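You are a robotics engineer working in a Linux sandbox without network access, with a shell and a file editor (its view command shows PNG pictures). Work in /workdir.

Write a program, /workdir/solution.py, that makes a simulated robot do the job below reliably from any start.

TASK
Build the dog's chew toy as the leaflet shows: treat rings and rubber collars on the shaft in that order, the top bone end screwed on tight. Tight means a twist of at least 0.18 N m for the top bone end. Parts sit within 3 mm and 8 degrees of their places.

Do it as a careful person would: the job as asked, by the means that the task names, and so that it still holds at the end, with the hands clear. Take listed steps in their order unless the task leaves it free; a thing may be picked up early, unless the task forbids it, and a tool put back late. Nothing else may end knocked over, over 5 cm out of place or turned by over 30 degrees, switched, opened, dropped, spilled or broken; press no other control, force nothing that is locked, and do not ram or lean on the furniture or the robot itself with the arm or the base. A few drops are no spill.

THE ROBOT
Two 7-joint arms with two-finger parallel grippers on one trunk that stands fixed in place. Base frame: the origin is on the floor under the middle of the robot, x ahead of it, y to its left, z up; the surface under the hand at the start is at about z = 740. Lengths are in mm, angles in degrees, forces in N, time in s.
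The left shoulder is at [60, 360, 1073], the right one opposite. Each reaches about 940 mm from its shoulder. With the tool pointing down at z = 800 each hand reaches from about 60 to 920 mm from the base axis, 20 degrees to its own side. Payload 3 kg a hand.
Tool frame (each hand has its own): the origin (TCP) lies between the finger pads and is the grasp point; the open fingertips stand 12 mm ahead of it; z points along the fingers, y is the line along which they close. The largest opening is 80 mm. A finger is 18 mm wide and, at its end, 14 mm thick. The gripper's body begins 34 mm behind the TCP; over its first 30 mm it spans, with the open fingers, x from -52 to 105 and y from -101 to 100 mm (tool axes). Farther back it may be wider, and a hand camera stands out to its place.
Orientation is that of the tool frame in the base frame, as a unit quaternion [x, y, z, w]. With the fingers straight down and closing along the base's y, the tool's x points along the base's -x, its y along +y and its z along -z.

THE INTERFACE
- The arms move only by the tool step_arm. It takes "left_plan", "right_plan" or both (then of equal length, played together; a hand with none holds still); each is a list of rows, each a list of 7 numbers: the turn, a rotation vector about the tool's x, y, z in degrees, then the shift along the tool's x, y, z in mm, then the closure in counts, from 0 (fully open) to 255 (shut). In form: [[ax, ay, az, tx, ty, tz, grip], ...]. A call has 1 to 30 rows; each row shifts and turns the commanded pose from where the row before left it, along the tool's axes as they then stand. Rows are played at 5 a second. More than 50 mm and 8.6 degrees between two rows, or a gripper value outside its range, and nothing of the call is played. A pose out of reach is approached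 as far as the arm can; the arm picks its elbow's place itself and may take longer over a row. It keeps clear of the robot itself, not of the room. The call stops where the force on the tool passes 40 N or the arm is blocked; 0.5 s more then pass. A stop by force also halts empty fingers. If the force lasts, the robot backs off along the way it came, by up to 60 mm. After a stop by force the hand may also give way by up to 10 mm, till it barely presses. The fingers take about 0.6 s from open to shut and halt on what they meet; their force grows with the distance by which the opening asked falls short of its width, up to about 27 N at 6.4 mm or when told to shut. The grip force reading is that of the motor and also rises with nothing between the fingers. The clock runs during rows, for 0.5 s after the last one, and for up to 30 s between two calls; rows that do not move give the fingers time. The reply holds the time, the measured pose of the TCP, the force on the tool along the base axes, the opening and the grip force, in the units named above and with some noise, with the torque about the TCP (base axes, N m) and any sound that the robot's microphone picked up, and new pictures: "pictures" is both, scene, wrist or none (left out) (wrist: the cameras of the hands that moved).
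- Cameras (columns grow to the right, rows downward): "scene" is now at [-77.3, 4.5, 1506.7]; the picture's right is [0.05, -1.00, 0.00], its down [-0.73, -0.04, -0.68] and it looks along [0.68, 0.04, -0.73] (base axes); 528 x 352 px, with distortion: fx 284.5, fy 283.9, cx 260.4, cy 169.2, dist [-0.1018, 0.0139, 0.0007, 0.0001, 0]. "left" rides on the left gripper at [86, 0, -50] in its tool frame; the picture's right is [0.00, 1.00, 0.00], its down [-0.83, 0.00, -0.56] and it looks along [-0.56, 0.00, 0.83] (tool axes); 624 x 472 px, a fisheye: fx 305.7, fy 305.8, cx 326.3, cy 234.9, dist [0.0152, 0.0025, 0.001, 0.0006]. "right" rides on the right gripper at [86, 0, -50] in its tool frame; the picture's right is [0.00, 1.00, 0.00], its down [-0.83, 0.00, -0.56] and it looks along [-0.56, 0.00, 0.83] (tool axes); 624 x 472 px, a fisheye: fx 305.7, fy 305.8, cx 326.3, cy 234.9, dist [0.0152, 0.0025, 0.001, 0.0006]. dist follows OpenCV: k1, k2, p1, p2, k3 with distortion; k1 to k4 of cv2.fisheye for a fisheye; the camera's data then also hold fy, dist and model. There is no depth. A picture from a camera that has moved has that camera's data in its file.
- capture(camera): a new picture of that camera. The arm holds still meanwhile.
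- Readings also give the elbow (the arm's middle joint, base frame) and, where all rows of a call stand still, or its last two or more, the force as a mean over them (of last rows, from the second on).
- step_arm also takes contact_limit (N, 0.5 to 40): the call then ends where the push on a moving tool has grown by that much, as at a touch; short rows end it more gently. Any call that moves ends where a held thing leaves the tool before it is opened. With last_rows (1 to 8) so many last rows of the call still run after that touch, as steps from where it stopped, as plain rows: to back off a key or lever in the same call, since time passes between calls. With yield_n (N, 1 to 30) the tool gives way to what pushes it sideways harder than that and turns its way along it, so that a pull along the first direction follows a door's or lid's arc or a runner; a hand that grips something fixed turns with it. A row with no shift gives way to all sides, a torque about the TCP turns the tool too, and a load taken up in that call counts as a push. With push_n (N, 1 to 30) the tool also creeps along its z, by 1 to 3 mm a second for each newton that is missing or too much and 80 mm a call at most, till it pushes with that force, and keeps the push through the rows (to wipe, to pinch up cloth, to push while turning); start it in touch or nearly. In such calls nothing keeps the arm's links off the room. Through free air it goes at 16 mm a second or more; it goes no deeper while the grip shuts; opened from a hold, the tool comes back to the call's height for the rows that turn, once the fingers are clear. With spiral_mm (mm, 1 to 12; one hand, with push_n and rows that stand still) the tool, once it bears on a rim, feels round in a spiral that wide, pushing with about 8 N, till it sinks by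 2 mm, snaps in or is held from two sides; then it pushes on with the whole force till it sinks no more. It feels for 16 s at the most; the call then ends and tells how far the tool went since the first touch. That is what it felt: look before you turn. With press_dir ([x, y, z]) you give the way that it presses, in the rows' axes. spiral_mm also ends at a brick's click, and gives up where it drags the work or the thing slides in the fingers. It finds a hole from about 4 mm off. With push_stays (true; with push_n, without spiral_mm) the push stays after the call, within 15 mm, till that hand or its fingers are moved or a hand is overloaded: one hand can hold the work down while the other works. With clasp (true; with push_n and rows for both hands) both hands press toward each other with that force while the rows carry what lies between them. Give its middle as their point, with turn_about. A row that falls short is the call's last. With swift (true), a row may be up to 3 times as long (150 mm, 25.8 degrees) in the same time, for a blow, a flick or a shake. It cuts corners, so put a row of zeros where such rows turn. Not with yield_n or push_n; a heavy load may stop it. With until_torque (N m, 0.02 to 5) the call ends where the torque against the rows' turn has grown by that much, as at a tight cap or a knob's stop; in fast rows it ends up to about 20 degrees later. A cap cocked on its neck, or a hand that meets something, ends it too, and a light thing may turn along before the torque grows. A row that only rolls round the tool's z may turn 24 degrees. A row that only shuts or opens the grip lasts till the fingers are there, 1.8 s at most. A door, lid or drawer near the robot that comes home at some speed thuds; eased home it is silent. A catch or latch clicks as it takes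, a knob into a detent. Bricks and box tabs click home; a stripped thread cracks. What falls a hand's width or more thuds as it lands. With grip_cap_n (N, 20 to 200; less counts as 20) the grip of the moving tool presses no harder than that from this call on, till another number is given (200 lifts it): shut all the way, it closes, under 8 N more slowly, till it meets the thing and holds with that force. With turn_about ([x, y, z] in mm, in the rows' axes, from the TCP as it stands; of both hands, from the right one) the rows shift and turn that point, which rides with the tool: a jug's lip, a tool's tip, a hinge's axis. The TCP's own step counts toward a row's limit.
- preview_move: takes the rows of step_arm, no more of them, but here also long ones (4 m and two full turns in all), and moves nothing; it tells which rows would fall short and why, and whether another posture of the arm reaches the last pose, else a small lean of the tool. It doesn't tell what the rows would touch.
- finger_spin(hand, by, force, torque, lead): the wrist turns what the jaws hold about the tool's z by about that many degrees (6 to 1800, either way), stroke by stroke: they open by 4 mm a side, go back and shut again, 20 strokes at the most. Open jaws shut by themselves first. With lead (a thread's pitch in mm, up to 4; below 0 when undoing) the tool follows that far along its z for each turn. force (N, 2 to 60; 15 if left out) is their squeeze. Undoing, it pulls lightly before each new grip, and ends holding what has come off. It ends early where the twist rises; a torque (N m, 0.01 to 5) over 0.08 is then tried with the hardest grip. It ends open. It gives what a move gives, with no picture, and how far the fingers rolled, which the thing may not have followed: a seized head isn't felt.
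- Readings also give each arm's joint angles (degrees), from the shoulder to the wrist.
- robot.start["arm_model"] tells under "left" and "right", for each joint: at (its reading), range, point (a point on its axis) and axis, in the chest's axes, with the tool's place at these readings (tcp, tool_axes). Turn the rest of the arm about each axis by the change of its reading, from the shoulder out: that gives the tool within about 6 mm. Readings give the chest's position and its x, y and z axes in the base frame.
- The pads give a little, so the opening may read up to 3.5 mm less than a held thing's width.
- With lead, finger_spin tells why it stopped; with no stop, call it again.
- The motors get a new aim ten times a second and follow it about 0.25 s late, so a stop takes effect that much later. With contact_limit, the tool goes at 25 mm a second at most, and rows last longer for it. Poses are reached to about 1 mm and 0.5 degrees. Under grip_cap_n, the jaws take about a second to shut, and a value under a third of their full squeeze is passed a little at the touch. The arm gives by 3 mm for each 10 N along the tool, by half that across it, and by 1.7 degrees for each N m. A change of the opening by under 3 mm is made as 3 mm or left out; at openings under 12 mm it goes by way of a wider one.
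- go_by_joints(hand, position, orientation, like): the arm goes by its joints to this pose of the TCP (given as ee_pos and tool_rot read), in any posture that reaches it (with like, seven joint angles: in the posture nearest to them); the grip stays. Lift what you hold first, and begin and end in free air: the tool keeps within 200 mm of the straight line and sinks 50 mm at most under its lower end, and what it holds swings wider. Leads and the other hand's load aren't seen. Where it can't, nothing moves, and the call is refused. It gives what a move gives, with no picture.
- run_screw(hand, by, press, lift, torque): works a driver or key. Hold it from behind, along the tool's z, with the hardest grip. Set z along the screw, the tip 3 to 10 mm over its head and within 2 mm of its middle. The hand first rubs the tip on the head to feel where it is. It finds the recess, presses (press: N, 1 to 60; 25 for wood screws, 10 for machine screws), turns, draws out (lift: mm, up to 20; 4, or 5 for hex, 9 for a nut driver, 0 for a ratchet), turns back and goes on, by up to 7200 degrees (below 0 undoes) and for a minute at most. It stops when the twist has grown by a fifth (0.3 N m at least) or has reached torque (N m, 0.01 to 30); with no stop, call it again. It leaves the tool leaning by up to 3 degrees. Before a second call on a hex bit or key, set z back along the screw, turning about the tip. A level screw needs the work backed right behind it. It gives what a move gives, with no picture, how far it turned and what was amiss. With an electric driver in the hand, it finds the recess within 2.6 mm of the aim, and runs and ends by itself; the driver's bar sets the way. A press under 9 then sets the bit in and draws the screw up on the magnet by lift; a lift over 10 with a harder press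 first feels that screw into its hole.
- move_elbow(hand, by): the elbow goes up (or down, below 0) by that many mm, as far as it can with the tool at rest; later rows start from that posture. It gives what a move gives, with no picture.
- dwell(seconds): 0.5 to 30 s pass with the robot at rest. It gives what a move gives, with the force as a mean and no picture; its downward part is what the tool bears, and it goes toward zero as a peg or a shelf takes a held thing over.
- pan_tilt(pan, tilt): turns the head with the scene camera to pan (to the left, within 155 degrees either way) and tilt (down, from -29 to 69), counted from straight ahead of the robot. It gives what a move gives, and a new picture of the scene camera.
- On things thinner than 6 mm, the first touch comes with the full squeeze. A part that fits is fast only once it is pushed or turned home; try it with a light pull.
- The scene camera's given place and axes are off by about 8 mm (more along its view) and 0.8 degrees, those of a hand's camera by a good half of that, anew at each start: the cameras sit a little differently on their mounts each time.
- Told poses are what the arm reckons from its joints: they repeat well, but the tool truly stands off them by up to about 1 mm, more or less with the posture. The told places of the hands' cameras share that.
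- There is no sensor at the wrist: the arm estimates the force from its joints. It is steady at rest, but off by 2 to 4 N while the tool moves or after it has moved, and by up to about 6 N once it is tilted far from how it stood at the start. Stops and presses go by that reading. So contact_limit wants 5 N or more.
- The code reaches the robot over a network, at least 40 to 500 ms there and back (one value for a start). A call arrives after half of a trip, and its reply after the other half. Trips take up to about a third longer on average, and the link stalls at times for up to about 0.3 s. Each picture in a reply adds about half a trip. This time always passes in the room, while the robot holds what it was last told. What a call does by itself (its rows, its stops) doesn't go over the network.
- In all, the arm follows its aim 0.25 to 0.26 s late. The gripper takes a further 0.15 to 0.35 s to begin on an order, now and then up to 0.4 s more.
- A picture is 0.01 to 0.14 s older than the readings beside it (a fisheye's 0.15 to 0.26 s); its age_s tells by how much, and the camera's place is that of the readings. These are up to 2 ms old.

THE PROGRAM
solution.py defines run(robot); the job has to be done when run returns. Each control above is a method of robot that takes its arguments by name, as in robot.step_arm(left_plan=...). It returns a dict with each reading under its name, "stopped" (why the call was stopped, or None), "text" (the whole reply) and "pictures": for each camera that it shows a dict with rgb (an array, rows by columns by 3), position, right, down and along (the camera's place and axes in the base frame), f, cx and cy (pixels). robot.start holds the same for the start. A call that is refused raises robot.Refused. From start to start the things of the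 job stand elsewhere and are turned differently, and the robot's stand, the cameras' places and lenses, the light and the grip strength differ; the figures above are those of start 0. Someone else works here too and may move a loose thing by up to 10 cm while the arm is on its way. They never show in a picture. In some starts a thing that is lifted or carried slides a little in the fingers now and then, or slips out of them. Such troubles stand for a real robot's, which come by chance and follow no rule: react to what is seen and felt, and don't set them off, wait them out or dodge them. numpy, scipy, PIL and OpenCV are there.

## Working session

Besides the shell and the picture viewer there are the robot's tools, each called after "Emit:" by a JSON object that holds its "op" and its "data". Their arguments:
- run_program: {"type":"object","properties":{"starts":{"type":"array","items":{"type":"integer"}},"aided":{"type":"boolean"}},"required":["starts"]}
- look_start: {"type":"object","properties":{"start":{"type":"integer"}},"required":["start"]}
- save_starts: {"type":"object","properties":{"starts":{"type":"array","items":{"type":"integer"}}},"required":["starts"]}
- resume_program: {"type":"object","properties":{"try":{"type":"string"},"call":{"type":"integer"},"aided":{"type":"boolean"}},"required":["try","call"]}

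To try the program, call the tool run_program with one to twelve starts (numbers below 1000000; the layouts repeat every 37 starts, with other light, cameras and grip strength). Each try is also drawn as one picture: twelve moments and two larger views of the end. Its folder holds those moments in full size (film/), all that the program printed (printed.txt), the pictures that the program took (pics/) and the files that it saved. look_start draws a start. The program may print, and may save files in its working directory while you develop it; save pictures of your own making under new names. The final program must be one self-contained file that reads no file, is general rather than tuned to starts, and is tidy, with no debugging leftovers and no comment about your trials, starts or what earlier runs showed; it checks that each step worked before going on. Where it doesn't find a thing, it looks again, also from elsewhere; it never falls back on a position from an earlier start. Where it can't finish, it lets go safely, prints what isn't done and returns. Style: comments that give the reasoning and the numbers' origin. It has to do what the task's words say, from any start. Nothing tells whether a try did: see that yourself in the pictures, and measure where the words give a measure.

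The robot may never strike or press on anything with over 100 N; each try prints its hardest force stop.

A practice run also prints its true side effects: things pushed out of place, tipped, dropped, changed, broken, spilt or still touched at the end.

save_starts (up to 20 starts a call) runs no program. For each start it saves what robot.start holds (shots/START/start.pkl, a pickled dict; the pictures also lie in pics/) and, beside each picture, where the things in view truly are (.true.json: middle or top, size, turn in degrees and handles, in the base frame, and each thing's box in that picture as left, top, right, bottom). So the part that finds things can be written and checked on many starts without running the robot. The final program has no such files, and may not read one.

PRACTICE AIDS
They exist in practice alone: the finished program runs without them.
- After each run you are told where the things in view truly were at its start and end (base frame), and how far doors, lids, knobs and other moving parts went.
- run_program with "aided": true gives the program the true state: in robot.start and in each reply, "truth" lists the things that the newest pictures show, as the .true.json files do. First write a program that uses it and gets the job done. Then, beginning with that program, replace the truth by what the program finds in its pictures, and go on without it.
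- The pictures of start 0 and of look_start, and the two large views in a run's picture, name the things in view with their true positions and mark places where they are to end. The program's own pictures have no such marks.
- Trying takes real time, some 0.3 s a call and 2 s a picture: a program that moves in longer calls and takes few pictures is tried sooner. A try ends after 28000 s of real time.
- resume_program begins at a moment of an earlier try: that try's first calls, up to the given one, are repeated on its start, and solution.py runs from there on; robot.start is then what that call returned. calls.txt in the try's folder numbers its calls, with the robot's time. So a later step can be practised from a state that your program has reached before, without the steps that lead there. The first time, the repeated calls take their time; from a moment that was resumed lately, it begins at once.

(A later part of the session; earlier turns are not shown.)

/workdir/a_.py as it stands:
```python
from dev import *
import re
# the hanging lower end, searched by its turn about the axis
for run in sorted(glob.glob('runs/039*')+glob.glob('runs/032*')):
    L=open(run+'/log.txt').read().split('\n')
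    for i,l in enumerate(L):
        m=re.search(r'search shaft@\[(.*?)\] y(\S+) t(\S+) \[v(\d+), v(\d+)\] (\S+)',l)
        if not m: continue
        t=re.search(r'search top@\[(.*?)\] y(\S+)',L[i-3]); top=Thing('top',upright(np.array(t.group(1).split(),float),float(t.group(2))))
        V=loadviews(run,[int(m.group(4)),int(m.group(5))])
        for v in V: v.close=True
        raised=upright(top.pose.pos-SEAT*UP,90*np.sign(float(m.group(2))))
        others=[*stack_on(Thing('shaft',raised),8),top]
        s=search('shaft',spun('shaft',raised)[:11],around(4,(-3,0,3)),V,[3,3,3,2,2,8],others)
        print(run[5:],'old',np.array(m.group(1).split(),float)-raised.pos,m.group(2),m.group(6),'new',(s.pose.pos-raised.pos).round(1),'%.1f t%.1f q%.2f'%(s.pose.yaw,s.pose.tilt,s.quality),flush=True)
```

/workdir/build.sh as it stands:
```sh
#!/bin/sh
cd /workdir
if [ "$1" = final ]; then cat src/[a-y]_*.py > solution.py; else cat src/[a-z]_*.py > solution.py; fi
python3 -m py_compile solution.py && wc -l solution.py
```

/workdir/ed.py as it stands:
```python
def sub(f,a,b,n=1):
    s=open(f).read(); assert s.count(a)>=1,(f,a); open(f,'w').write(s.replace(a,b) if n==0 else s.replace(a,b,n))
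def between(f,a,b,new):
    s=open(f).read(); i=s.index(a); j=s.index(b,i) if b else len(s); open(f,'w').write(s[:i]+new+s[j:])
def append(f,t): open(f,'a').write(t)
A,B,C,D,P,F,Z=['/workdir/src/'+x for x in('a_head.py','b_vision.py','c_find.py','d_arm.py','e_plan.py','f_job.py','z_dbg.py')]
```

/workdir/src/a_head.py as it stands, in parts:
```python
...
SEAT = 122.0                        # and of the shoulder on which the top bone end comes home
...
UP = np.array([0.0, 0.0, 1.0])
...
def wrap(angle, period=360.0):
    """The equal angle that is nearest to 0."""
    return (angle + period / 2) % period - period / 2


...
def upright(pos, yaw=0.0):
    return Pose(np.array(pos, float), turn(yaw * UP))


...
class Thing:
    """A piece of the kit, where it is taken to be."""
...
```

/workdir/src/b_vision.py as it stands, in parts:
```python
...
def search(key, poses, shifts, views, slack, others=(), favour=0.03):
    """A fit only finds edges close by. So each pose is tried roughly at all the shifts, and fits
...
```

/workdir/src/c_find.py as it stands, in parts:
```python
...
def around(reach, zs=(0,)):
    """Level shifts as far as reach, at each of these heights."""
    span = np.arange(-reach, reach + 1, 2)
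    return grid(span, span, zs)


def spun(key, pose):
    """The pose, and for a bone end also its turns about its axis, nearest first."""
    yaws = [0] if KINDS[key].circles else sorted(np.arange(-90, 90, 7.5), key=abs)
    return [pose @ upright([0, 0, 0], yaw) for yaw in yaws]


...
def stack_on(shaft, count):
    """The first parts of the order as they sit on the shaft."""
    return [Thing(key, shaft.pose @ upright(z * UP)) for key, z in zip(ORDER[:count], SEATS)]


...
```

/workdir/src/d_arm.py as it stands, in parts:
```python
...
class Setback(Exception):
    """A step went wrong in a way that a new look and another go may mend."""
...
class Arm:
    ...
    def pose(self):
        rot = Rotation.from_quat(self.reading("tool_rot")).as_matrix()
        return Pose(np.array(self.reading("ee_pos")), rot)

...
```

```bash
cd /workdir; sed -i "s/spun('shaft',raised)\[:11\],around(4,(-3,0,3)),V,\[3,3,3,2,2,8\]/spun('shaft',raised),around(4),V,[2,2,1,1,1,8]/" a_.py; python3 a_.py | awk '{$2="";print}' | sed 's/.*start//' | grep -v "q0.8[3-9]\|q0.9"; grep -n "others = \[\*stack_on(Thing(\"shaft\", raised)" -B8 -A8 src/f_job.py
```

```text
105  [-0.2 -0.1 0.5] 87.9 0.84 new [-0.3 -0.1 0.5] 87.9 t1.0 q0.82
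160  [ 0.6 0.1 -1. ] 84.6 0.55 new [ 0.1 0.1 -1.1] 83.1 t0.8 q0.58
236  [-0.1 0.3 0.2] 85.8 0.7 new [-0.1 0.2 0.2] 85.8 t0.3 q0.70
520  [-5.8 0.3 0.6] -91.4 0.73 new [-1.7 -0.2 0.7] -100.3 t2.6 q0.80
526  [1.4 0.2 0.1] -91.8 0.78 new [0.7 0.2 0.1] -90.2 t0.4 q0.78
492-        raised = spot.shifted(lift * UP)
493-        helper.opening = 62
494-        helper.travel(raised @ pinch @ upright([0, 0, -70]))
495-        arm.go(arm.placing(raised.out(SEAT * UP)), step=15)
496-        views = [helper.look(), arm.look()]
497-        self.check_hold(arm, views[1])
498-        if arm.hold.tilt > 4 or self.top_height < SEAT + lift - 4:
499-            raise Askew("the toy has slid in the hand")
500:        others = [*stack_on(Thing("shaft", raised), self.count), self.top]
501-        shaft = search("shaft", [raised], around(8, (-3, 0, 3)), views, [5, 5, 3, 2, 2, 8], others)
502-        if shaft.quality < 0.5:
503-            raise Setback("the toy does not hang where it should")
504-        helper.close_in(shaft.pose @ pinch)
505-        idle = helper.moment_about(shaft.pose.pos)
506-        helper.pinch_lobe()
507-
508-        # Some 30 degrees only take up the play in the two grips. Both hands feel the twist, each
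```

```bash
cd /workdir; cat ev2.py | head -20; for s in 520 522 523 529; do echo == $s; grep -B7 "^ *[0-9.]* c[0-9]* \{2,12\}!! the .* no longer" runs/039_start$s/log.txt | grep -v "search\|!! the .* no longer" | cut -c1-150 | tail -9; grep -B1 -A1 TEXT runs/039_start$s/log.txt | cut -c1-150; done
```

```text
# compact view of setbacks: the lines before each distinct one
import sys,re
for run in sys.argv[2:]:
    L=open(run+'/log.txt').read().split('\n'); print('==',run); last=None; seen={}
    for i,l in enumerate(L):
        if 'MESS' in l or 'STOP' in l and 'changed by as much' not in l or 'Error' in l: print(re.sub(r'\s+',' ',l)[:110])
        if '!!' in l:
            m=l.split('!!')[1]
            if m==last: continue
            last=m; seen[m]=seen.get(m,0)+1
            if seen[m]>2: continue
            for k in L[max(0,i-int(sys.argv[1])):i+1]: print('   ',re.sub(r'\s+',' ',k)[:170])
        else: last=None
== 520
 303.2 c174        STOP stopped in row 4 (left hand): the held thing left the tool; the commanded pose is now the measured one
--
 357.8 c202      ->  [558.  146.  765.5] y-20.0 t0.5 F[-0.5, -0.9, 0.5] M[0.2, -0.03, 0.06] gap40.0 gf3.6 q[-3, 35, 23, 125, -33, 26, 26] sw-17 w48 
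 357.8 c202    -> left  
 357.8 c202  thread left
 357.8 c202    aim left [635.1 -69.9 946. ] y-16.8 t0.0 0
 357.8 c202      left.travel [635.1 -69.9 946. ] y-16.8 t0.0
 360.4 c204        STOP stopped in row 8 (left hand): the held thing left the tool; the commanded pose is now the measured one
 360.4 c204        TEXT heard: thud
 360.4 c204        STOP stopped in row 8 (left hand): the held thing left the tool; the commanded pose is now the measured one
 360.4 c204        TEXT heard: thud
 362.6 c204        !! the purple collar is no longer between the fingers
== 522
 235.0 c135        ->  [ 590.3 -231.9  766.3] y10.4 t0.5 F[1.9, 0.5, -1.3] M[-0.07, 0.3, 0.18] gap48.1 gf34.4 q[-3, 33, 14, 125, -20, 24, 18] sw-10 w-
 235.0 c135      ->  [ 590.3 -231.9  766.3] y10.4 t0.5 F[1.9, 0.5, -1.3] M[-0.07, 0.3, 0.18] gap48.1 gf34.4 q[-3, 33, 14, 125, -20, 24, 18] sw-10 w-48
 235.0 c135    -> right  
 235.0 c135  thread right
 235.0 c135    aim right [636.8 113.3 946. ] y79.4 t0.0 0
 235.0 c135      right.travel [636.8 113.3 946. ] y79.4 t0.0
 235.0 c136        STOP stopped in row 5 (right hand): the held thing left the tool; the commanded pose is now the measured one
== 523
 143.9 c83       confirm shaft@[639.5 -48.6 752. ] y90.1 t0.0 v17 [rawhide@[639.5 -48.6 778. ] y90.1 t0.0, blue@[639.5 -48.6 787. ] y90.1 t0.0, potato
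 143.9 c83         -> 2.13 shaft@[637.7 -49.5 752. ] y90.0 t0.0  nearer0.0 
 143.9 c83       -> [637.7 -49.5 886. ]  
 143.9 c83     goes_over right [637.7 -49.5 886. ]
 143.9 c83       right.sink_to [638.7 -49.5 903.3] y18.1 t0.3
 145.9 c85         STOP stopped in row 2 (right hand): the held thing left the tool; the commanded pose is now the measured one
== 529
 185.4 c106        TEXT heard: thud
--
 323.1 c183      ->  [ 576.  -229.1  765.7] y9.9 t0.5 F[-1.9, 0.2, 5.3] M[-0.02, -0.03, 0.11] gap47.7 gf43.8 q[-16, 35, 26, 127, -36, 26, 30] sw-19 w-
 323.1 c183    -> right  
 323.1 c183  thread right
 323.1 c183    aim right [631.3  59.5 946. ] y16.3 t0.0 0
 323.1 c183      right.travel [631.3  59.5 946. ] y16.3 t0.0
 325.6 c185        STOP stopped in row 8 (right hand): the held thing left the tool; the commanded pose is now the measured one
 325.6 c185        TEXT heard: thud
 185.4 c106        STOP stopped in row 6 (right hand): the held thing left the tool; the commanded pose is now the measured one
 185.4 c106        TEXT heard: thud
 187.0 c106        !! the green collar is no longer between the fingers
--
 325.6 c185        STOP stopped in row 8 (right hand): the held thing left the tool; the commanded pose is now the measured one
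 325.6 c185        TEXT heard: thud
 327.8 c185        !! the sweet potato ring is no longer between the fingers
```

```bash
cd /workdir; python3 - <<'E'
from ed import *
sub(F,'''        others = [*stack_on(Thing("shaft", raised), self.count), self.top]
        shaft = search("shaft", [raised], around(8, (-3, 0, 3)), views, [5, 5, 3, 2, 2, 8], others)
''','''        # Till it is tight, the lower end may turn under the top.
        guess = Thing("shaft", upright(self.top.pose.pos - SEAT * UP, raised.yaw))
        shaft = search("shaft", spun("shaft", guess.pose), around(4), views, [2, 2, 1, 1, 1, 8],
                       [*stack_on(guess, self.count), self.top])
''')
sub(F,'''        if shaft.quality < 0.5:
            raise Setback("the toy does not hang''','''        if shaft.quality < 0.5 or abs(wrap(shaft.pose.yaw - raised.yaw)) > 25:
            raise Setback("the toy does not hang''')
E
./build.sh; rm -rf runs/0[01]*
```

```text
1908 solution.py
```

Emit:
{"op": "run_program", "data": {"starts": [530,531,532,533,534,535,536,537,538,539,540,541]}}

```text
start 530: the program ran to its end; ended at 893 s after 526 calls; force stops 0; side effects: none; picture: runs/040_start530/film.png
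truly, at the start (base frame, mm): bone shaft middle [638.0, 186.0, 819.0], turned -136.0 degrees; rawhide ring middle [742.0, -192.0, 756.0], turned 38.0 degrees; blue rubber collar middle [625.0, 279.0, 759.0], turned -71.0 degrees; sweet potato ring middle [792.0, 101.0, 756.0], turned -88.0 degrees; green rubber collar middle [528.0, -151.0, 759.0], turned 121.0 degrees; sweet potato ring middle [563.0, 91.0, 756.0], turned -125.0 degrees; purple rubber collar middle [566.0, 11.0, 759.0], turned 131.0 degrees; rawhide ring middle [762.0, 200.0, 756.0], turned -20.0 degrees; red rubber collar middle [651.0, -187.0, 759.0], turned 38.0 degrees; top bone end middle [816.0, -43.0, 765.0], turned 108.0 degrees; chew toy parts board middle [684.0, 8.0, 746.0], turned -90.0 degrees; chew toy leaflet middle [980.0, -145.0, 873.0], turned -88.0 degrees
truly, at the end (base frame, mm): bone shaft middle [638.0, 187.0, 819.0], turned 42.0 degrees; rawhide ring middle [638.0, 187.0, 854.0], turned -130.0 degrees; blue rubber collar middle [637.0, 187.0, 794.0], turned 107.0 degrees; sweet potato ring middle [638.0, 187.0, 830.0], turned 77.0 degrees; green rubber collar middle [637.0, 187.0, 818.0], turned -43.0 degrees; sweet potato ring middle [637.0, 187.0, 806.0], turned 100.0 degrees; purple rubber collar middle [638.0, 187.0, 842.0], turned -54.0 degrees; rawhide ring middle [637.0, 187.0, 782.0], turned 139.0 degrees; red rubber collar middle [638.0, 187.0, 866.0], turned -142.0 degrees; top bone end middle [638.0, 187.0, 887.0], turned -143.0 degrees
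truly, parts that move: brown carton front top flap turns from 90 (shut) to 0 (open) degrees: 0 at the start, 0 to 0 on the way, 0 at the end; brown carton left top flap turns from 90 (shut) to 0 (open) degrees: 0 at the start, 0 to 0 on the way, 0 at the end
the rawhide ring is on the shaft
the blue collar is on the shaft
the sweet potato ring is no longer between the fingers
the sweet potato ring is on the shaft
the green collar is on the shaft
the sweet potato ring is on the shaft
the purple collar is on the shaft
the rawhide ring is on the shaft
the red collar is on the shaft
the top has gone 17 degrees past snug, under 0.66 N m
done: the chew toy is built and its top is tight

start 531: the program ran to its end; ended at 844 s after 449 calls; force stops 0; side effects: none; picture: runs/040_start531/film.png
truly, at the start (base frame, mm): bone shaft middle [828.0, -402.0, 819.0], turned -103.0 degrees; rawhide ring middle [871.0, -194.0, 756.0], turned -55.0 degrees; blue rubber collar middle [630.0, -39.0, 759.0], turned -176.0 degrees; sweet potato ring middle [736.0, 36.0, 756.0], turned -90.0 degrees; green rubber collar middle [660.0, -323.0, 759.0], turned -85.0 degrees; sweet potato ring middle [563.0, -232.0, 755.0], turned 33.0 degrees; purple rubber collar middle [609.0, 96.0, 759.0], turned 141.0 degrees; rawhide ring middle [789.0, -145.0, 756.0], turned 147.0 degrees; red rubber collar middle [775.0, -267.0, 759.0], turned -115.0 degrees; top bone end middle [828.0, -31.0, 765.0], turned 32.0 degrees; chew toy parts board middle [727.0, -164.0, 746.0], turned -90.0 degrees
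truly, at the end (base frame, mm): bone shaft middle [825.0, -403.0, 819.0], turned -122.0 degrees; rawhide ring middle [825.0, -403.0, 782.0], turned -11.0 degrees; blue rubber collar middle [825.0, -403.0, 794.0], turned -149.0 degrees; sweet potato ring middle [825.0, -403.0, 830.0], turned -65.0 degrees; green rubber collar middle [824.0, -403.0, 818.0], turned -29.0 degrees; sweet potato ring middle [825.0, -402.0, 806.0], turned 88.0 degrees; purple rubber collar middle [824.0, -403.0, 842.0], turned 154.0 degrees; rawhide ring middle [825.0, -403.0, 854.0], turned -178.0 degrees; red rubber collar middle [824.0, -402.0, 866.0], turned -65.0 degrees; top bone end middle [825.0, -403.0, 887.0], turned 60.0 degrees
truly, parts that move: brown carton front top flap turns from 90 (shut) to 0 (open) degrees: 0 at the start, 0 to 0 on the way, 0 at the end
the rawhide ring is on the shaft
the blue collar is on the shaft
the sweet potato ring is on the shaft
the green collar is on the shaft
the sweet potato ring is on the shaft
the purple collar is on the shaft
the rawhide ring is on the shaft
the red collar is on the shaft
the top has gone 19 degrees past snug, under 0.61 N m
done: the chew toy is built and its top is tight

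start 532: the program ran to its end; ended at 1119 s after 553 calls; force stops 0; side effects: none; picture: runs/040_start532/film.png
truly, at the start (base frame, mm): bone shaft middle [638.0, -59.0, 819.0], turned -91.0 degrees; rawhide ring middle [819.0, -66.0, 756.0], turned -144.0 degrees; blue rubber collar middle [546.0, 58.0, 759.0], turned 22.0 degrees; sweet potato ring middle [665.0, 143.0, 756.0], turned -57.0 degrees; green rubber collar middle [559.0, -332.0, 759.0], turned -4.0 degrees; sweet potato ring middle [529.0, -73.0, 756.0], turned -58.0 degrees; purple rubber collar middle [572.0, -144.0, 759.0], turned -91.0 degrees; rawhide ring middle [800.0, 88.0, 756.0], turned 73.0 degrees; red rubber collar middle [783.0, -230.0, 759.0], turned 90.0 degrees; top bone end middle [714.0, 4.0, 765.0], turned -66.0 degrees
truly, at the end (base frame, mm): bone shaft middle [641.0, -56.0, 819.0], turned 65.0 degrees; rawhide ring middle [641.0, -56.0, 782.0], turned 4.0 degrees; blue rubber collar middle [642.0, -56.0, 794.0], turned -176.0 degrees; sweet potato ring middle [641.0, -57.0, 830.0], turned 98.0 degrees; green rubber collar middle [641.0, -57.0, 818.0], turned 166.0 degrees; sweet potato ring middle [642.0, -57.0, 806.0], turned 121.0 degrees; purple rubber collar middle [641.0, -57.0, 842.0], turned 60.0 degrees; rawhide ring middle [641.0, -56.0, 854.0], turned -133.0 degrees; red rubber collar middle [641.0, -57.0, 866.0], turned -103.0 degrees; top bone end middle [641.0, -56.0, 887.0], turned 63.0 degrees
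truly, parts that move: brown carton back top flap turns from 90 (shut) to 0 (open) degrees: 0 at the start, 0 to 0 on the way, 0 at the end; brown carton front top flap turns from 90 (shut) to 0 (open) degrees: 0 at the start, 0 to 0 on the way, 0 at the end
the rawhide ring is on the shaft
the blue collar is no longer between the fingers
the blue collar is on the shaft
the sweet potato ring is on the shaft
the green collar is on the shaft
the sweet potato ring is on the shaft
something is in the way of the right hand
the purple collar is no longer between the fingers
the purple collar is on the shaft
the rawhide ring is on the shaft
the red collar is on the shaft
the top has gone 13 degrees past snug, under 0.70 N m
done: the chew toy is built and its top is tight

start 533: the program ran to its end; ended at 851 s after 492 calls; force stops 0; side effects: none; picture: runs/040_start533/film.png
truly, at the start (base frame, mm): bone shaft middle [631.0, 89.0, 819.0], turned 85.0 degrees; rawhide ring middle [670.0, -135.0, 756.0], turned 61.0 degrees; blue rubber collar middle [539.0, 286.0, 759.0], turned 62.0 degrees; sweet potato ring middle [789.0, 154.0, 756.0], turned 56.0 degrees; green rubber collar middle [533.0, -12.0, 759.0], turned 16.0 degrees; sweet potato ring middle [547.0, 135.0, 756.0], turned 73.0 degrees; purple rubber collar middle [609.0, 276.0, 759.0], turned -88.0 degrees; rawhide ring middle [736.0, 250.0, 756.0], turned -163.0 degrees; red rubber collar middle [803.0, -86.0, 759.0], turned 30.0 degrees; top bone end middle [813.0, 60.0, 765.0], turned -158.0 degrees; chew toy parts board middle [685.0, 78.0, 746.0], turned -88.0 degrees
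truly, at the end (base frame, mm): bone shaft middle [631.0, 90.0, 819.0], turned -103.0 degrees; rawhide ring middle [631.0, 90.0, 854.0], turned -145.0 degrees; blue rubber collar middle [630.0, 90.0, 794.0], turned -143.0 degrees; sweet potato ring middle [631.0, 90.0, 830.0], turned -142.0 degrees; green rubber collar middle [631.0, 90.0, 818.0], turned 153.0 degrees; sweet potato ring middle [631.0, 90.0, 806.0], turned -124.0 degrees; purple rubber collar middle [631.0, 90.0, 842.0], turned 62.0 degrees; rawhide ring middle [631.0, 90.0, 782.0], turned -8.0 degrees; red rubber collar middle [631.0, 90.0, 866.0], turned -178.0 degrees; top bone end middle [631.0, 90.0, 887.0], turned -104.0 degrees
the rawhide ring is on the shaft
the blue collar is on the shaft
the sweet potato ring is on the shaft
the green collar is on the shaft
the sweet potato ring is on the shaft
the purple collar is on the shaft
the rawhide ring is on the shaft
the red collar is on the shaft
the top has gone 12 degrees past snug, under 0.72 N m
done: the chew toy is built and its top is tight

start 534: the program ran to its end; ended at 1047 s after 607 calls; force stops 0; side effects: none; picture: runs/040_start534/film.png
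truly, at the start (base frame, mm): bone shaft middle [659.0, -236.0, 819.0], turned 17.0 degrees; rawhide ring middle [774.0, -97.0, 756.0], turned 76.0 degrees; blue rubber collar middle [583.0, 140.0, 759.0], turned -6.0 degrees; sweet potato ring middle [704.0, 213.0, 756.0], turned 6.0 degrees; green rubber collar middle [576.0, -166.0, 759.0], turned 163.0 degrees; sweet potato ring middle [581.0, -11.0, 756.0], turned -42.0 degrees; purple rubber collar middle [586.0, 270.0, 759.0], turned 30.0 degrees; rawhide ring middle [779.0, 53.0, 756.0], turned -139.0 degrees; red rubber collar middle [667.0, -31.0, 759.0], turned 110.0 degrees; top bone end middle [807.0, 184.0, 765.0], turned -81.0 degrees; chew toy parts board middle [674.0, 38.0, 746.0], turned -95.0 degrees
truly, at the end (base frame, mm): bone shaft middle [660.0, -236.0, 819.0], turned -165.0 degrees; rawhide ring middle [660.0, -236.0, 782.0], turned -36.0 degrees; blue rubber collar middle [660.0, -236.0, 794.0], turned -136.0 degrees; sweet potato ring middle [660.0, -236.0, 830.0], turned -137.0 degrees; green rubber collar middle [660.0, -236.0, 818.0], turned 107.0 degrees; sweet potato ring middle [660.0, -236.0, 806.0], turned -168.0 degrees; purple rubber collar middle [660.0, -236.0, 842.0], turned -112.0 degrees; rawhide ring middle [660.0, -236.0, 854.0], turned 100.0 degrees; red rubber collar middle [659.0, -236.0, 866.0], turned -19.0 degrees; top bone end middle [660.0, -236.0, 887.0], turned -160.0 degrees
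the rawhide ring is on the shaft
the blue collar is on the shaft
the sweet potato ring is on the shaft
the green collar is no longer between the fingers
the green collar is on the shaft
the sweet potato ring is on the shaft
the purple collar is on the shaft
the rawhide ring is no longer between the fingers
the rawhide ring is on the shaft
the red collar is on the shaft
the top has gone 14 degrees past snug, under 0.64 N m
done: the chew toy is built and its top is tight

start 535: the program ran to its end; ended at 861 s after 511 calls; force stops 0; side effects: none; picture: runs/040_start535/film.png
truly, at the start (base frame, mm): bone shaft middle [681.0, -65.0, 819.0], turned 85.0 degrees; rawhide ring middle [771.0, -82.0, 756.0], turned 117.0 degrees; blue rubber collar middle [607.0, 53.0, 759.0], turned -79.0 degrees; sweet potato ring middle [849.0, 34.0, 756.0], turned 17.0 degrees; green rubber collar middle [590.0, -185.0, 759.0], turned -68.0 degrees; sweet potato ring middle [632.0, -270.0, 756.0], turned 72.0 degrees; purple rubber collar middle [583.0, -30.0, 759.0], turned 27.0 degrees; rawhide ring middle [757.0, 31.0, 756.0], turned -154.0 degrees; red rubber collar middle [838.0, -274.0, 759.0], turned 50.0 degrees; top bone end middle [801.0, -173.0, 765.0], turned 177.0 degrees; chew toy parts board middle [730.0, -79.0, 746.0], turned -87.0 degrees
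truly, at the end (base frame, mm): bone shaft middle [679.0, -66.0, 819.0], turned -99.0 degrees; rawhide ring middle [679.0, -65.0, 782.0], turned -73.0 degrees; blue rubber collar middle [679.0, -65.0, 794.0], turned 111.0 degrees; sweet potato ring middle [678.0, -66.0, 830.0], turned -166.0 degrees; green rubber collar middle [679.0, -65.0, 818.0], turned 108.0 degrees; sweet potato ring middle [679.0, -66.0, 806.0], turned -105.0 degrees; purple rubber collar middle [679.0, -65.0, 842.0], turned -144.0 degrees; rawhide ring middle [678.0, -65.0, 854.0], turned -11.0 degrees; red rubber collar middle [679.0, -66.0, 866.0], turned -138.0 degrees; top bone end middle [679.0, -66.0, 887.0], turned 83.0 degrees
the rawhide ring is on the shaft
the blue collar is not where it was
the blue collar is no longer between the fingers
the blue collar is on the shaft
the sweet potato ring is on the shaft
the green collar is on the shaft
the sweet potato ring is on the shaft
the purple collar is on the shaft
the rawhide ring is on the shaft
the red collar is on the shaft
the toy has slid in the hand
the top has gone 12 degrees past snug, under 0.72 N m
done: the chew toy is built and its top is tight

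start 536: the program ran to its end; ended at 800 s after 486 calls; force stops 0; side effects: none; picture: runs/040_start536/film.png
truly, at the start (base frame, mm): bone shaft middle [637.0, 39.0, 819.0], turned -88.0 degrees; rawhide ring middle [823.0, -1.0, 756.0], turned 89.0 degrees; blue rubber collar middle [516.0, 225.0, 757.0], turned -111.0 degrees; sweet potato ring middle [721.0, 190.0, 756.0], turned -160.0 degrees; green rubber collar middle [541.0, -86.0, 759.0], turned -113.0 degrees; sweet potato ring middle [589.0, 248.0, 756.0], turned -7.0 degrees; purple rubber collar middle [518.0, 25.0, 756.0], turned 14.0 degrees; rawhide ring middle [796.0, 116.0, 756.0], turned 95.0 degrees; red rubber collar middle [779.0, -121.0, 759.0], turned -86.0 degrees; top bone end middle [681.0, -100.0, 765.0], turned 149.0 degrees; chew toy parts board middle [687.0, 41.0, 746.0], turned -88.0 degrees
truly, at the end (base frame, mm): bone shaft middle [639.0, 41.0, 819.0], turned 66.0 degrees; rawhide ring middle [640.0, 41.0, 854.0], turned -75.0 degrees; blue rubber collar middle [639.0, 41.0, 794.0], turned 20.0 degrees; sweet potato ring middle [639.0, 41.0, 806.0], turned -16.0 degrees; green rubber collar middle [639.0, 41.0, 818.0], turned 25.0 degrees; sweet potato ring middle [640.0, 41.0, 830.0], turned 134.0 degrees; purple rubber collar middle [640.0, 41.0, 842.0], turned 170.0 degrees; rawhide ring middle [639.0, 41.0, 782.0], turned -115.0 degrees; red rubber collar middle [639.0, 42.0, 866.0], turned 60.0 degrees; top bone end middle [639.0, 41.0, 887.0], turned -113.0 degrees
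the rawhide ring is on the shaft
the blue collar is on the shaft
the sweet potato ring is on the shaft
the green collar is on the shaft
the sweet potato ring is on the shaft
the purple collar is on the shaft
the rawhide ring is on the shaft
the red collar is on the shaft
the top has gone 16 degrees past snug, under 0.72 N m
done: the chew toy is built and its top is tight

start 537: the program ran to its end; ended at 804 s after 517 calls; force stops 0; side effects: none; picture: runs/040_start537/film.png
truly, at the start (base frame, mm): bone shaft middle [685.0, 30.0, 819.0], turned -90.0 degrees; rawhide ring middle [843.0, -192.0, 756.0], turned -131.0 degrees; blue rubber collar middle [607.0, 52.0, 759.0], turned 30.0 degrees; sweet potato ring middle [723.0, 174.0, 756.0], turned -45.0 degrees; green rubber collar middle [642.0, -255.0, 759.0], turned -142.0 degrees; sweet potato ring middle [580.0, -179.0, 756.0], turned 116.0 degrees; purple rubber collar middle [640.0, 252.0, 759.0], turned -176.0 degrees; rawhide ring middle [843.0, 245.0, 756.0], turned -8.0 degrees; red rubber collar middle [731.0, -136.0, 759.0], turned 96.0 degrees; top bone end middle [835.0, 148.0, 765.0], turned -131.0 degrees
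truly, at the end (base frame, mm): bone shaft middle [692.0, 33.0, 819.0], turned 70.0 degrees; rawhide ring middle [692.0, 33.0, 854.0], turned 33.0 degrees; blue rubber collar middle [692.0, 34.0, 794.0], turned -159.0 degrees; sweet potato ring middle [692.0, 34.0, 806.0], turned 115.0 degrees; green rubber collar middle [692.0, 33.0, 818.0], turned 27.0 degrees; sweet potato ring middle [692.0, 33.0, 830.0], turned -87.0 degrees; purple rubber collar middle [692.0, 33.0, 842.0], turned -29.0 degrees; rawhide ring middle [692.0, 34.0, 782.0], turned 156.0 degrees; red rubber collar middle [692.0, 33.0, 866.0], turned -117.0 degrees; top bone end middle [692.0, 33.0, 887.0], turned -108.0 degrees
the rawhide ring is on the shaft
the blue collar is on the shaft
the sweet potato ring is on the shaft
the green collar is on the shaft
the sweet potato ring is on the shaft
the purple collar is on the shaft
the rawhide ring is on the shaft
the red collar is on the shaft
the top has gone 8 degrees past snug, under 0.69 N m
done: the chew toy is built and its top is tight

start 538: the program ran to its end; ended at 864 s after 533 calls; force stops 0; side effects: none; picture: runs/040_start538/film.png
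truly, at the start (base frame, mm): bone shaft middle [682.0, -7.0, 819.0], turned -88.0 degrees; rawhide ring middle [855.0, -104.0, 756.0], turned 16.0 degrees; blue rubber collar middle [624.0, 279.0, 759.0], turned -108.0 degrees; sweet potato ring middle [813.0, 119.0, 756.0], turned -151.0 degrees; green rubber collar middle [574.0, -34.0, 759.0], turned 95.0 degrees; sweet potato ring middle [563.0, 138.0, 755.0], turned 41.0 degrees; purple rubber collar middle [658.0, 124.0, 759.0], turned 115.0 degrees; rawhide ring middle [756.0, 201.0, 756.0], turned 95.0 degrees; red rubber collar middle [727.0, -206.0, 759.0], turned -164.0 degrees; top bone end middle [851.0, 0.0, 765.0], turned 155.0 degrees
truly, at the end (base frame, mm): bone shaft middle [684.0, -6.0, 819.0], turned 87.0 degrees; rawhide ring middle [684.0, -7.0, 782.0], turned -168.0 degrees; blue rubber collar middle [684.0, -7.0, 794.0], turned 57.0 degrees; sweet potato ring middle [684.0, -7.0, 806.0], turned 31.0 degrees; green rubber collar middle [684.0, -7.0, 818.0], turned -99.0 degrees; sweet potato ring middle [684.0, -7.0, 830.0], turned -166.0 degrees; purple rubber collar middle [684.0, -7.0, 842.0], turned -69.0 degrees; rawhide ring middle [684.0, -7.0, 854.0], turned -90.0 degrees; red rubber collar middle [684.0, -7.0, 866.0], turned 19.0 degrees; top bone end middle [684.0, -6.0, 887.0], turned -84.0 degrees
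the rawhide ring is on the shaft
the blue collar is on the shaft
the sweet potato ring is on the shaft
the green collar is on the shaft
the sweet potato ring is on the shaft
the purple collar is on the shaft
the rawhide ring is on the shaft
the red collar is on the shaft
the top has gone 6 degrees past snug, under 0.57 N m
the top has gone 8 degrees past snug, under 0.66 N m
done: the chew toy is built and its top is tight

start 539: the program ran to its end; ended at 930 s after 540 calls; force stops 1, the hardest at 40 N; side effects: none; picture: runs/040_start539/film.png
truly, at the start (base frame, mm): bone shaft middle [639.0, -56.0, 819.0], turned -87.0 degrees; rawhide ring middle [795.0, -143.0, 756.0], turned 55.0 degrees; blue rubber collar middle [547.0, 89.0, 759.0], turned 89.0 degrees; sweet potato ring middle [813.0, 31.0, 756.0], turned 135.0 degrees; green rubber collar middle [608.0, -345.0, 759.0], turned 53.0 degrees; sweet potato ring middle [540.0, -9.0, 756.0], turned -169.0 degrees; purple rubber collar middle [572.0, -128.0, 759.0], turned 123.0 degrees; rawhide ring middle [760.0, 160.0, 756.0], turned -69.0 degrees; red rubber collar middle [811.0, -53.0, 759.0], turned -91.0 degrees; top bone end middle [643.0, 41.0, 765.0], turned -17.0 degrees; chew toy parts board middle [689.0, -54.0, 746.0], turned -87.0 degrees
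truly, at the end (base frame, mm): bone shaft middle [639.0, -58.0, 819.0], turned 90.0 degrees; rawhide ring middle [639.0, -58.0, 782.0], turned -130.0 degrees; blue rubber collar middle [639.0, -58.0, 794.0], turned -79.0 degrees; sweet potato ring middle [640.0, -58.0, 830.0], turned -45.0 degrees; green rubber collar middle [639.0, -58.0, 818.0], turned -114.0 degrees; sweet potato ring middle [639.0, -58.0, 806.0], turned 33.0 degrees; purple rubber collar middle [640.0, -58.0, 842.0], turned -65.0 degrees; rawhide ring middle [639.0, -58.0, 854.0], turned 108.0 degrees; red rubber collar middle [639.0, -58.0, 866.0], turned 78.0 degrees; top bone end middle [639.0, -58.0, 887.0], turned 93.0 degrees
truly, parts that move: brown carton back top flap turns from 90 (shut) to 0 (open) degrees: 0 at the start, 0 to 0 on the way, 0 at the end
the rawhide ring is on the shaft
the blue collar is on the shaft
the sweet potato ring is on the shaft
the green collar is on the shaft
the sweet potato ring is on the shaft
the purple collar is on the shaft
the rawhide ring is on the shaft
the red collar is on the shaft
the top bone end is not where it was
the top bone end is no longer between the fingers
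the top has gone 9 degrees past snug, under 0.71 N m
done: the chew toy is built and its top is tight

start 540: the program ran to its end; ended at 988 s after 523 calls; force stops 0; side effects: none; picture: runs/040_start540/film.png
truly, at the start (base frame, mm): bone shaft middle [657.0, 207.0, 819.0], turned 94.0 degrees; rawhide ring middle [772.0, -225.0, 756.0], turned 134.0 degrees; blue rubber collar middle [554.0, -4.0, 759.0], turned -59.0 degrees; sweet potato ring middle [670.0, 115.0, 756.0], turned -88.0 degrees; green rubber collar middle [522.0, -238.0, 759.0], turned -125.0 degrees; sweet potato ring middle [589.0, -362.0, 756.0], turned -145.0 degrees; purple rubber collar middle [594.0, 184.0, 759.0], turned -148.0 degrees; rawhide ring middle [782.0, 32.0, 756.0], turned -122.0 degrees; red rubber collar middle [812.0, -114.0, 759.0], turned -162.0 degrees; top bone end middle [710.0, -76.0, 765.0], turned -134.0 degrees; chew toy parts board middle [669.0, -85.0, 746.0], turned -88.0 degrees
truly, at the end (base frame, mm): bone shaft middle [662.0, 208.0, 819.0], turned -108.0 degrees; rawhide ring middle [662.0, 208.0, 854.0], turned -10.0 degrees; blue rubber collar middle [663.0, 208.0, 794.0], turned 124.0 degrees; sweet potato ring middle [663.0, 208.0, 806.0], turned 97.0 degrees; green rubber collar middle [663.0, 208.0, 818.0], turned 65.0 degrees; sweet potato ring middle [662.0, 208.0, 830.0], turned 53.0 degrees; purple rubber collar middle [662.0, 208.0, 842.0], turned -28.0 degrees; rawhide ring middle [663.0, 208.0, 782.0], turned 52.0 degrees; red rubber collar middle [662.0, 208.0, 866.0], turned 43.0 degrees; top bone end middle [662.0, 208.0, 887.0], turned -107.0 degrees
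the rawhide ring is on the shaft
the blue collar is on the shaft
the sweet potato ring is on the shaft
the green collar is on the shaft
the sweet potato ring is on the shaft
the purple collar is on the shaft
the rawhide ring is on the shaft
the red collar is on the shaft
the top has gone 25 degrees past snug, under 0.67 N m
done: the chew toy is built and its top is tight

start 541: the program ran to its end; ended at 904 s after 466 calls; force stops 0; side effects: none; picture: runs/040_start541/film.png
truly, at the start (base frame, mm): bone shaft middle [687.0, -74.0, 819.0], turned -88.0 degrees; rawhide ring middle [786.0, -250.0, 756.0], turned 99.0 degrees; blue rubber collar middle [636.0, 196.0, 759.0], turned 93.0 degrees; sweet potato ring middle [786.0, 131.0, 756.0], turned -2.0 degrees; green rubber collar middle [582.0, -163.0, 759.0], turned 126.0 degrees; sweet potato ring middle [658.0, -339.0, 756.0], turned 79.0 degrees; purple rubber collar middle [605.0, -40.0, 759.0], turned 124.0 degrees; rawhide ring middle [803.0, -40.0, 756.0], turned 29.0 degrees; red rubber collar middle [709.0, 30.0, 759.0], turned -151.0 degrees; top bone end middle [832.0, -142.0, 765.0], turned 74.0 degrees; chew toy parts board middle [737.0, -72.0, 746.0], turned -88.0 degrees
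truly, at the end (base frame, mm): bone shaft middle [687.0, -76.0, 819.0], turned 90.0 degrees; rawhide ring middle [687.0, -76.0, 854.0], turned -73.0 degrees; blue rubber collar middle [687.0, -76.0, 794.0], turned -96.0 degrees; sweet potato ring middle [688.0, -76.0, 806.0], turned -179.0 degrees; green rubber collar middle [688.0, -76.0, 818.0], turned -53.0 degrees; sweet potato ring middle [687.0, -76.0, 830.0], turned -82.0 degrees; purple rubber collar middle [687.0, -76.0, 842.0], turned -16.0 degrees; rawhide ring middle [687.0, -76.0, 782.0], turned -148.0 degrees; red rubber collar middle [687.0, -76.0, 866.0], turned 18.0 degrees; top bone end middle [687.0, -76.0, 887.0], turned -85.0 degrees
the rawhide ring is not where it was
the rawhide ring is on the shaft
the blue collar is on the shaft
the sweet potato ring is on the shaft
the green collar is on the shaft
the sweet potato ring is on the shaft
the purple collar is on the shaft
the rawhide ring is on the shaft
the red collar is on the shaft
the top has gone 12 degrees past snug, under 0.64 N m
done: the chew toy is built and its top is tight
```

```bash
cd /workdir && ls && cat build.sh && wc -l src/*.py && python3 ev2.py 8 runs/040_start539 runs/040_start532 | cut -c1-220 | head -150
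```

```text
__pycache__
a_.py
build.sh
cam0.py
col.py
dev.py
drops.py
e1.py
e2.py
e3.py
e4.py
ed.py
ev.sh
ev2.py
exp_drag.py
exp_fall.py
exp_mess.py
exp_prev.py
exp_resume.py
exp_top.py
hold.py
lib0.py
look.py
mont.py
old
pics
runs
shots
show.sh
solution.py
src
start0
t1.py
t10.py
t11.py
t12.py
t13.py
t14.py
t2.py
t3.py
t4.py
t5.py
t6.py
t7.py
t8.py
t9.py
tab.py
tab2.py
tri.py
v
#!/bin/sh
cd /workdir
if [ "$1" = final ]; then cat src/[a-y]_*.py > solution.py; else cat src/[a-z]_*.py > solution.py; fi
python3 -m py_compile solution.py && wc -l solution.py
  208 src/a_head.py
  215 src/b_vision.py
  305 src/c_find.py
  271 src/d_arm.py
  180 src/e_plan.py
  633 src/f_job.py
   96 src/z_dbg.py
 1908 total
== runs/040_start539
 370.5 c237 STOP stopped in row 4 (right hand): the held thing left the tool; the commanded pose is now the me
 405.4 c262 STOP stopped in row 5 (right hand): the held thing left the tool; the commanded pose is now the me
     443.3 c287 -> True [642.9 41.2 790.1] y43.2 t0.0 F[0.0, 0.4, 1.1] M[-0.2, 0.01, 0.28] gap0.0 gf30.1 q[24, 50, 13, 86, -15, 45, 0] sw-12 w-36 
     450.3 c290 approach left top@[665.1 96.7 752. ] y163.2 t0.0 grip(c0 gap48.0 [ 0. 0. 18.5] y180.0 t0.0)
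     450.3 c290 right.travel [ 420. -500. 1030.] y-0.0 t0.0
     456.9 c293 -> q[-10, -26, -10, 151, -6, 54, -16] sw-5 
     456.9 c294 left.travel [665.1 96.7 840.5] y-16.8 t0.0
     461.8 c296 -> q[20, 37, 4, 101, -4, 42, 9] sw-3 
     461.8 c297 confirm top@[665.1 96.7 752. ] y163.2 t0.0 v45 [17]
     461.8 c297 search top@[658.1 79.7 752. ] y-174.7 t0.0 [v45] 0.42
     461.8 c297 !! the top bone end is not where it was
 515.4 c323 STOP stopped in row 10 (right hand): the force on the tool passed its limit at 40 N (the readings 
 813.5 c476 STOP stopped in row 5 (left hand): the held thing left the tool; the commanded pose is now the mea
     790.3 c469 -> [647.1 -51.2 891.7] y59.6 t0.2 F[0.6, -2.4, -0.7] M[0.4, 0.31, 0.3] gap33.2 gf39.5 q[34, 41, 1, 85, -1, 54, 95] sw-1 w140 
     790.3 c469 -> [647.1 -51.2 891.7] y59.6 t0.2 F[0.6, -2.4, -0.7] M[0.4, 0.31, 0.3] gap33.2 gf39.5 q[34, 41, 1, 85, -1, 54, 95] sw-1 w140 
     790.3 c469 -> left 
     790.3 c469 tighten
     790.3 c469 carry_toy left [628.7 0. 752. ] y-90.0 t0.0
     807.5 c473 right.travel [628.7 -88.6 860.5] y90.0 t60.0
     813.5 c475 -> q[22, 34, -9, 112, 86, 62, -140] sw7 
     813.5 c476 STOP stopped in row 5 (left hand): the held thing left the tool; the commanded pose is now the measured one
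     815.0 c476 !! the top bone end is no longer between the fingers
== runs/040_start532
 165.7 c77 STOP stopped in row 9 (left hand): the held thing left the tool; the commanded pose is now the meas
     165.7 c76 -> [546.9 57. 766. ] y-30.0 t0.5 F[1.2, -0.1, -0.3] M[0.17, 0.18, -0.12] gap40.3 gf5.3 q[-2, 42, 32, 118, -40, 33, 28] sw-25 w47 
     165.7 c76 -> [546.9 57. 766. ] y-30.0 t0.5 F[1.2, -0.1, -0.3] M[0.17, 0.18, -0.12] gap40.3 gf5.3 q[-2, 42, 32, 118, -40, 33, 28] sw-25 w47 
     165.7 c76 -> left 
     165.7 c76 thread left
     165.7 c76 aim left [637.2 -58.2 946. ] y-15.9 t0.0 0
     165.7 c76 left.travel [637.2 -58.2 946. ] y-15.9 t0.0
     165.7 c77 STOP stopped in row 9 (left hand): the held thing left the tool; the commanded pose is now the measured one
     165.7 c77 TEXT heard: thud
     168.3 c77 !! the blue collar is no longer between the fingers
 431.6 c219 STOP stopped in row 2 (right hand): the held thing left the tool; the commanded pose is now the me
     429.0 c217 -> [-0.6 0.3 13.4] y20.0 t1.0 
     429.0 c217 confirm shaft@[638. -60. 751.9] y88.8 t0.0 v39 [6]
     429.0 c217 search shaft@[637.4 -57.9 751.9] y88.7 t0.0 [v39] 0.81
     429.0 c217 -> 2.25 shaft@[637.4 -57.9 751.9] y88.7 t0.0 nearer0.0 
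     429.0 c217 -> [637.4 -57.9 885.9] 
     429.0 c217 goes_over right [637.4 -57.9 885.9]
     429.0 c217 right.sink_to [637.1 -58.2 903.4] y17.2 t1.0
     431.6 c219 STOP stopped in row 2 (right hand): the held thing left the tool; the commanded pose is now the measured one
     433.2 c219 !! something is in the way of the right hand
 484.9 c238 STOP stopped in row 16 (right hand): the held thing left the tool; the commanded pose is now the m
     476.7 c236 -> right 
     476.7 c236 thread right
     476.7 c236 aim right [638.1 -58.7 945.9] y17.5 t0.0 0
     476.7 c236 left.travel [ 420. 500. 1030.] y-0.0 t0.0
     484.9 c237 -> q[-36, -26, 14, 151, 8, 55, -27] sw7 
     484.9 c237 right.travel [638.1 -58.7 945.9] y17.5 t0.0
     484.9 c238 STOP stopped in row 16 (right hand): the held thing left the tool; the commanded pose is now the measured one
     484.9 c238 TEXT heard: thud
     488.8 c238 !! the purple collar is no longer between the fingers
 646.1 c320 STOP stopped in row 5 (right hand): the held thing left the tool; the commanded pose is now the me
```

```bash
cd /workdir && grep -n "c3[012][0-9] " runs/040_start539/log.txt | cut -c1-260 | head -90; cat runs/040_start539/printed.txt
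```

```text
552: 470.6 c300        ->  q[2, 8, 18, 110, -2, 63, 80] sw-3 
553: 470.6 c301      right.travel [ 610. -330. 1065.] y90.0 t0.0
554: 475.4 c302        ->  q[-10, 1, 13, 119, 0, 60, -87] sw-0 
555: 475.4 c303      right.travel [ 530. -260. 1065.] y-0.0 t8.0
556: 479.0 c304        ->  q[-13, -16, 24, 138, 7, 49, 7] sw7 
557: 479.0 c305      right.travel [ 420. -500. 1030.] y-0.0 t0.0
558: 481.3 c306        ->  q[-23, -26, 2, 151, 1, 55, -21] sw1 
559: 481.3 c306      left.travel [ 620.  170. 1065.] y60.0 t0.0
560: 484.1 c307        ->  q[8, 8, 11, 110, -2, 62, 80] sw-2 
561: 484.1 c308      left.travel [ 610.  330. 1065.] y-90.0 t0.0
562: 489.6 c309        ->  q[-4, 1, 7, 118, 0, 61, -87] sw-0 
563: 489.6 c310      left.travel [ 530.  260. 1065.] y-0.0 t8.0
564: 493.2 c311        ->  q[-5, -16, 17, 138, 4, 49, 9] sw5 
565: 493.2 c312      -> [6]  
566: 493.2 c312    locate [6]
567: 493.2 c312      -> True count 8 
570: 493.2 c312  screw_on
571: 493.2 c312    fetch top
572: 493.2 c312      approach right top@[656.8  69.1 752. ] y163.9 t0.0 grip(c55 gap0 [ 0.  0. 38.] y-120.0 t0.0)
573: 493.2 c312        left.travel [ 420.  500. 1030.] y-0.0 t0.0
574: 502.1 c313          ->  q[-16, -26, -5, 151, -2, 54, -19] sw-2 
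575: 502.1 c314        right.travel [656.8  69.1 860. ] y43.9 t0.0
576: 507.6 c316          ->  q[18, 50, 24, 78, -22, 56, 3] sw-21 
577: 507.6 c317        confirm top@[656.8  69.1 752. ] y163.9 t0.0 v52 [17]
578: 507.6 c317          search top@[656.8  68.7 752. ] y163.9 t0.0 [v52] 0.96
579: 507.6 c317          -> 0.46 top@[656.8  68.7 752. ] y163.9 t0.0  nearer0.0 
580: 509.1 c319        confirm top@[656.8  68.7 752. ] y163.9 t0.0 v53 [17]
581: 509.1 c319          search top@[656.6  68.2 752. ] y163.9 t0.0 [v53] 0.85
582: 509.1 c319          -> 0.17 top@[656.9  68.8 752. ] y163.9 t0.0  nearer-0.9 
583: 509.1 c319        -> True  
584: 509.1 c319      drag right top@[656.9  68.8 752. ] y163.9 t0.0 grip(c55 gap0 [ 0.  0. 38.] y-120.0 t0.0)
585: 509.1 c319        right.set_fingers 0
586: 512.0 c320          ->  [656.3  68.3 820.2] y44.0 t0.3 F[-2.5, -0.5, 0.0] M[-0.1, -0.19, 0.31] gap0.0 gf30.2 q[19, 54, 23, 78, -23, 53, 3] sw-21 w-37 
587: 513.0 c321        right.feel_to [656.9  68.8 788. ] y43.9 t0.0 step=1.20 limit=5
588: 515.4 c322          -> False [657.4  68.6 789.8] y44.0 t0.3 F[-0.9, -1.4, 3.6] M[0.23, -0.01, 0.27] gap0.0 gf30.1 q[20, 57, 22, 76, -24, 51, 3] sw-21 w-37 
589: 515.4 c323        STOP stopped in row 10 (right hand): the force on the tool passed its limit at 40 N (the readings are from after the stop); the commanded pose is now the measured one
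590: 519.1 c324      approach left top@[671.5  84.6 752. ] y163.9 t0.0 grip(c0 gap48.0 [ 0.   0.  18.5] y180.0 t0.0)
591: 519.1 c324        right.travel [ 420. -500. 1030.] y-0.0 t0.0
592: 524.7 c326          ->  q[-23, -26, 2, 151, 0, 55, -22] sw1 
593: 524.7 c327        left.travel [671.5  84.6 840.5] y-16.1 t0.0
594: 529.8 c329          ->  q[12, 39, 14, 98, -12, 44, 16] sw-10 
the rawhide ring is on the shaft
the blue collar is on the shaft
the sweet potato ring is on the shaft
the green collar is on the shaft
the sweet potato ring is on the shaft
the purple collar is on the shaft
the rawhide ring is on the shaft
the red collar is on the shaft
the top bone end is not where it was
the top bone end is no longer between the fingers
the top has gone 9 degrees past snug, under 0.71 N m
done: the chew toy is built and its top is tight
```

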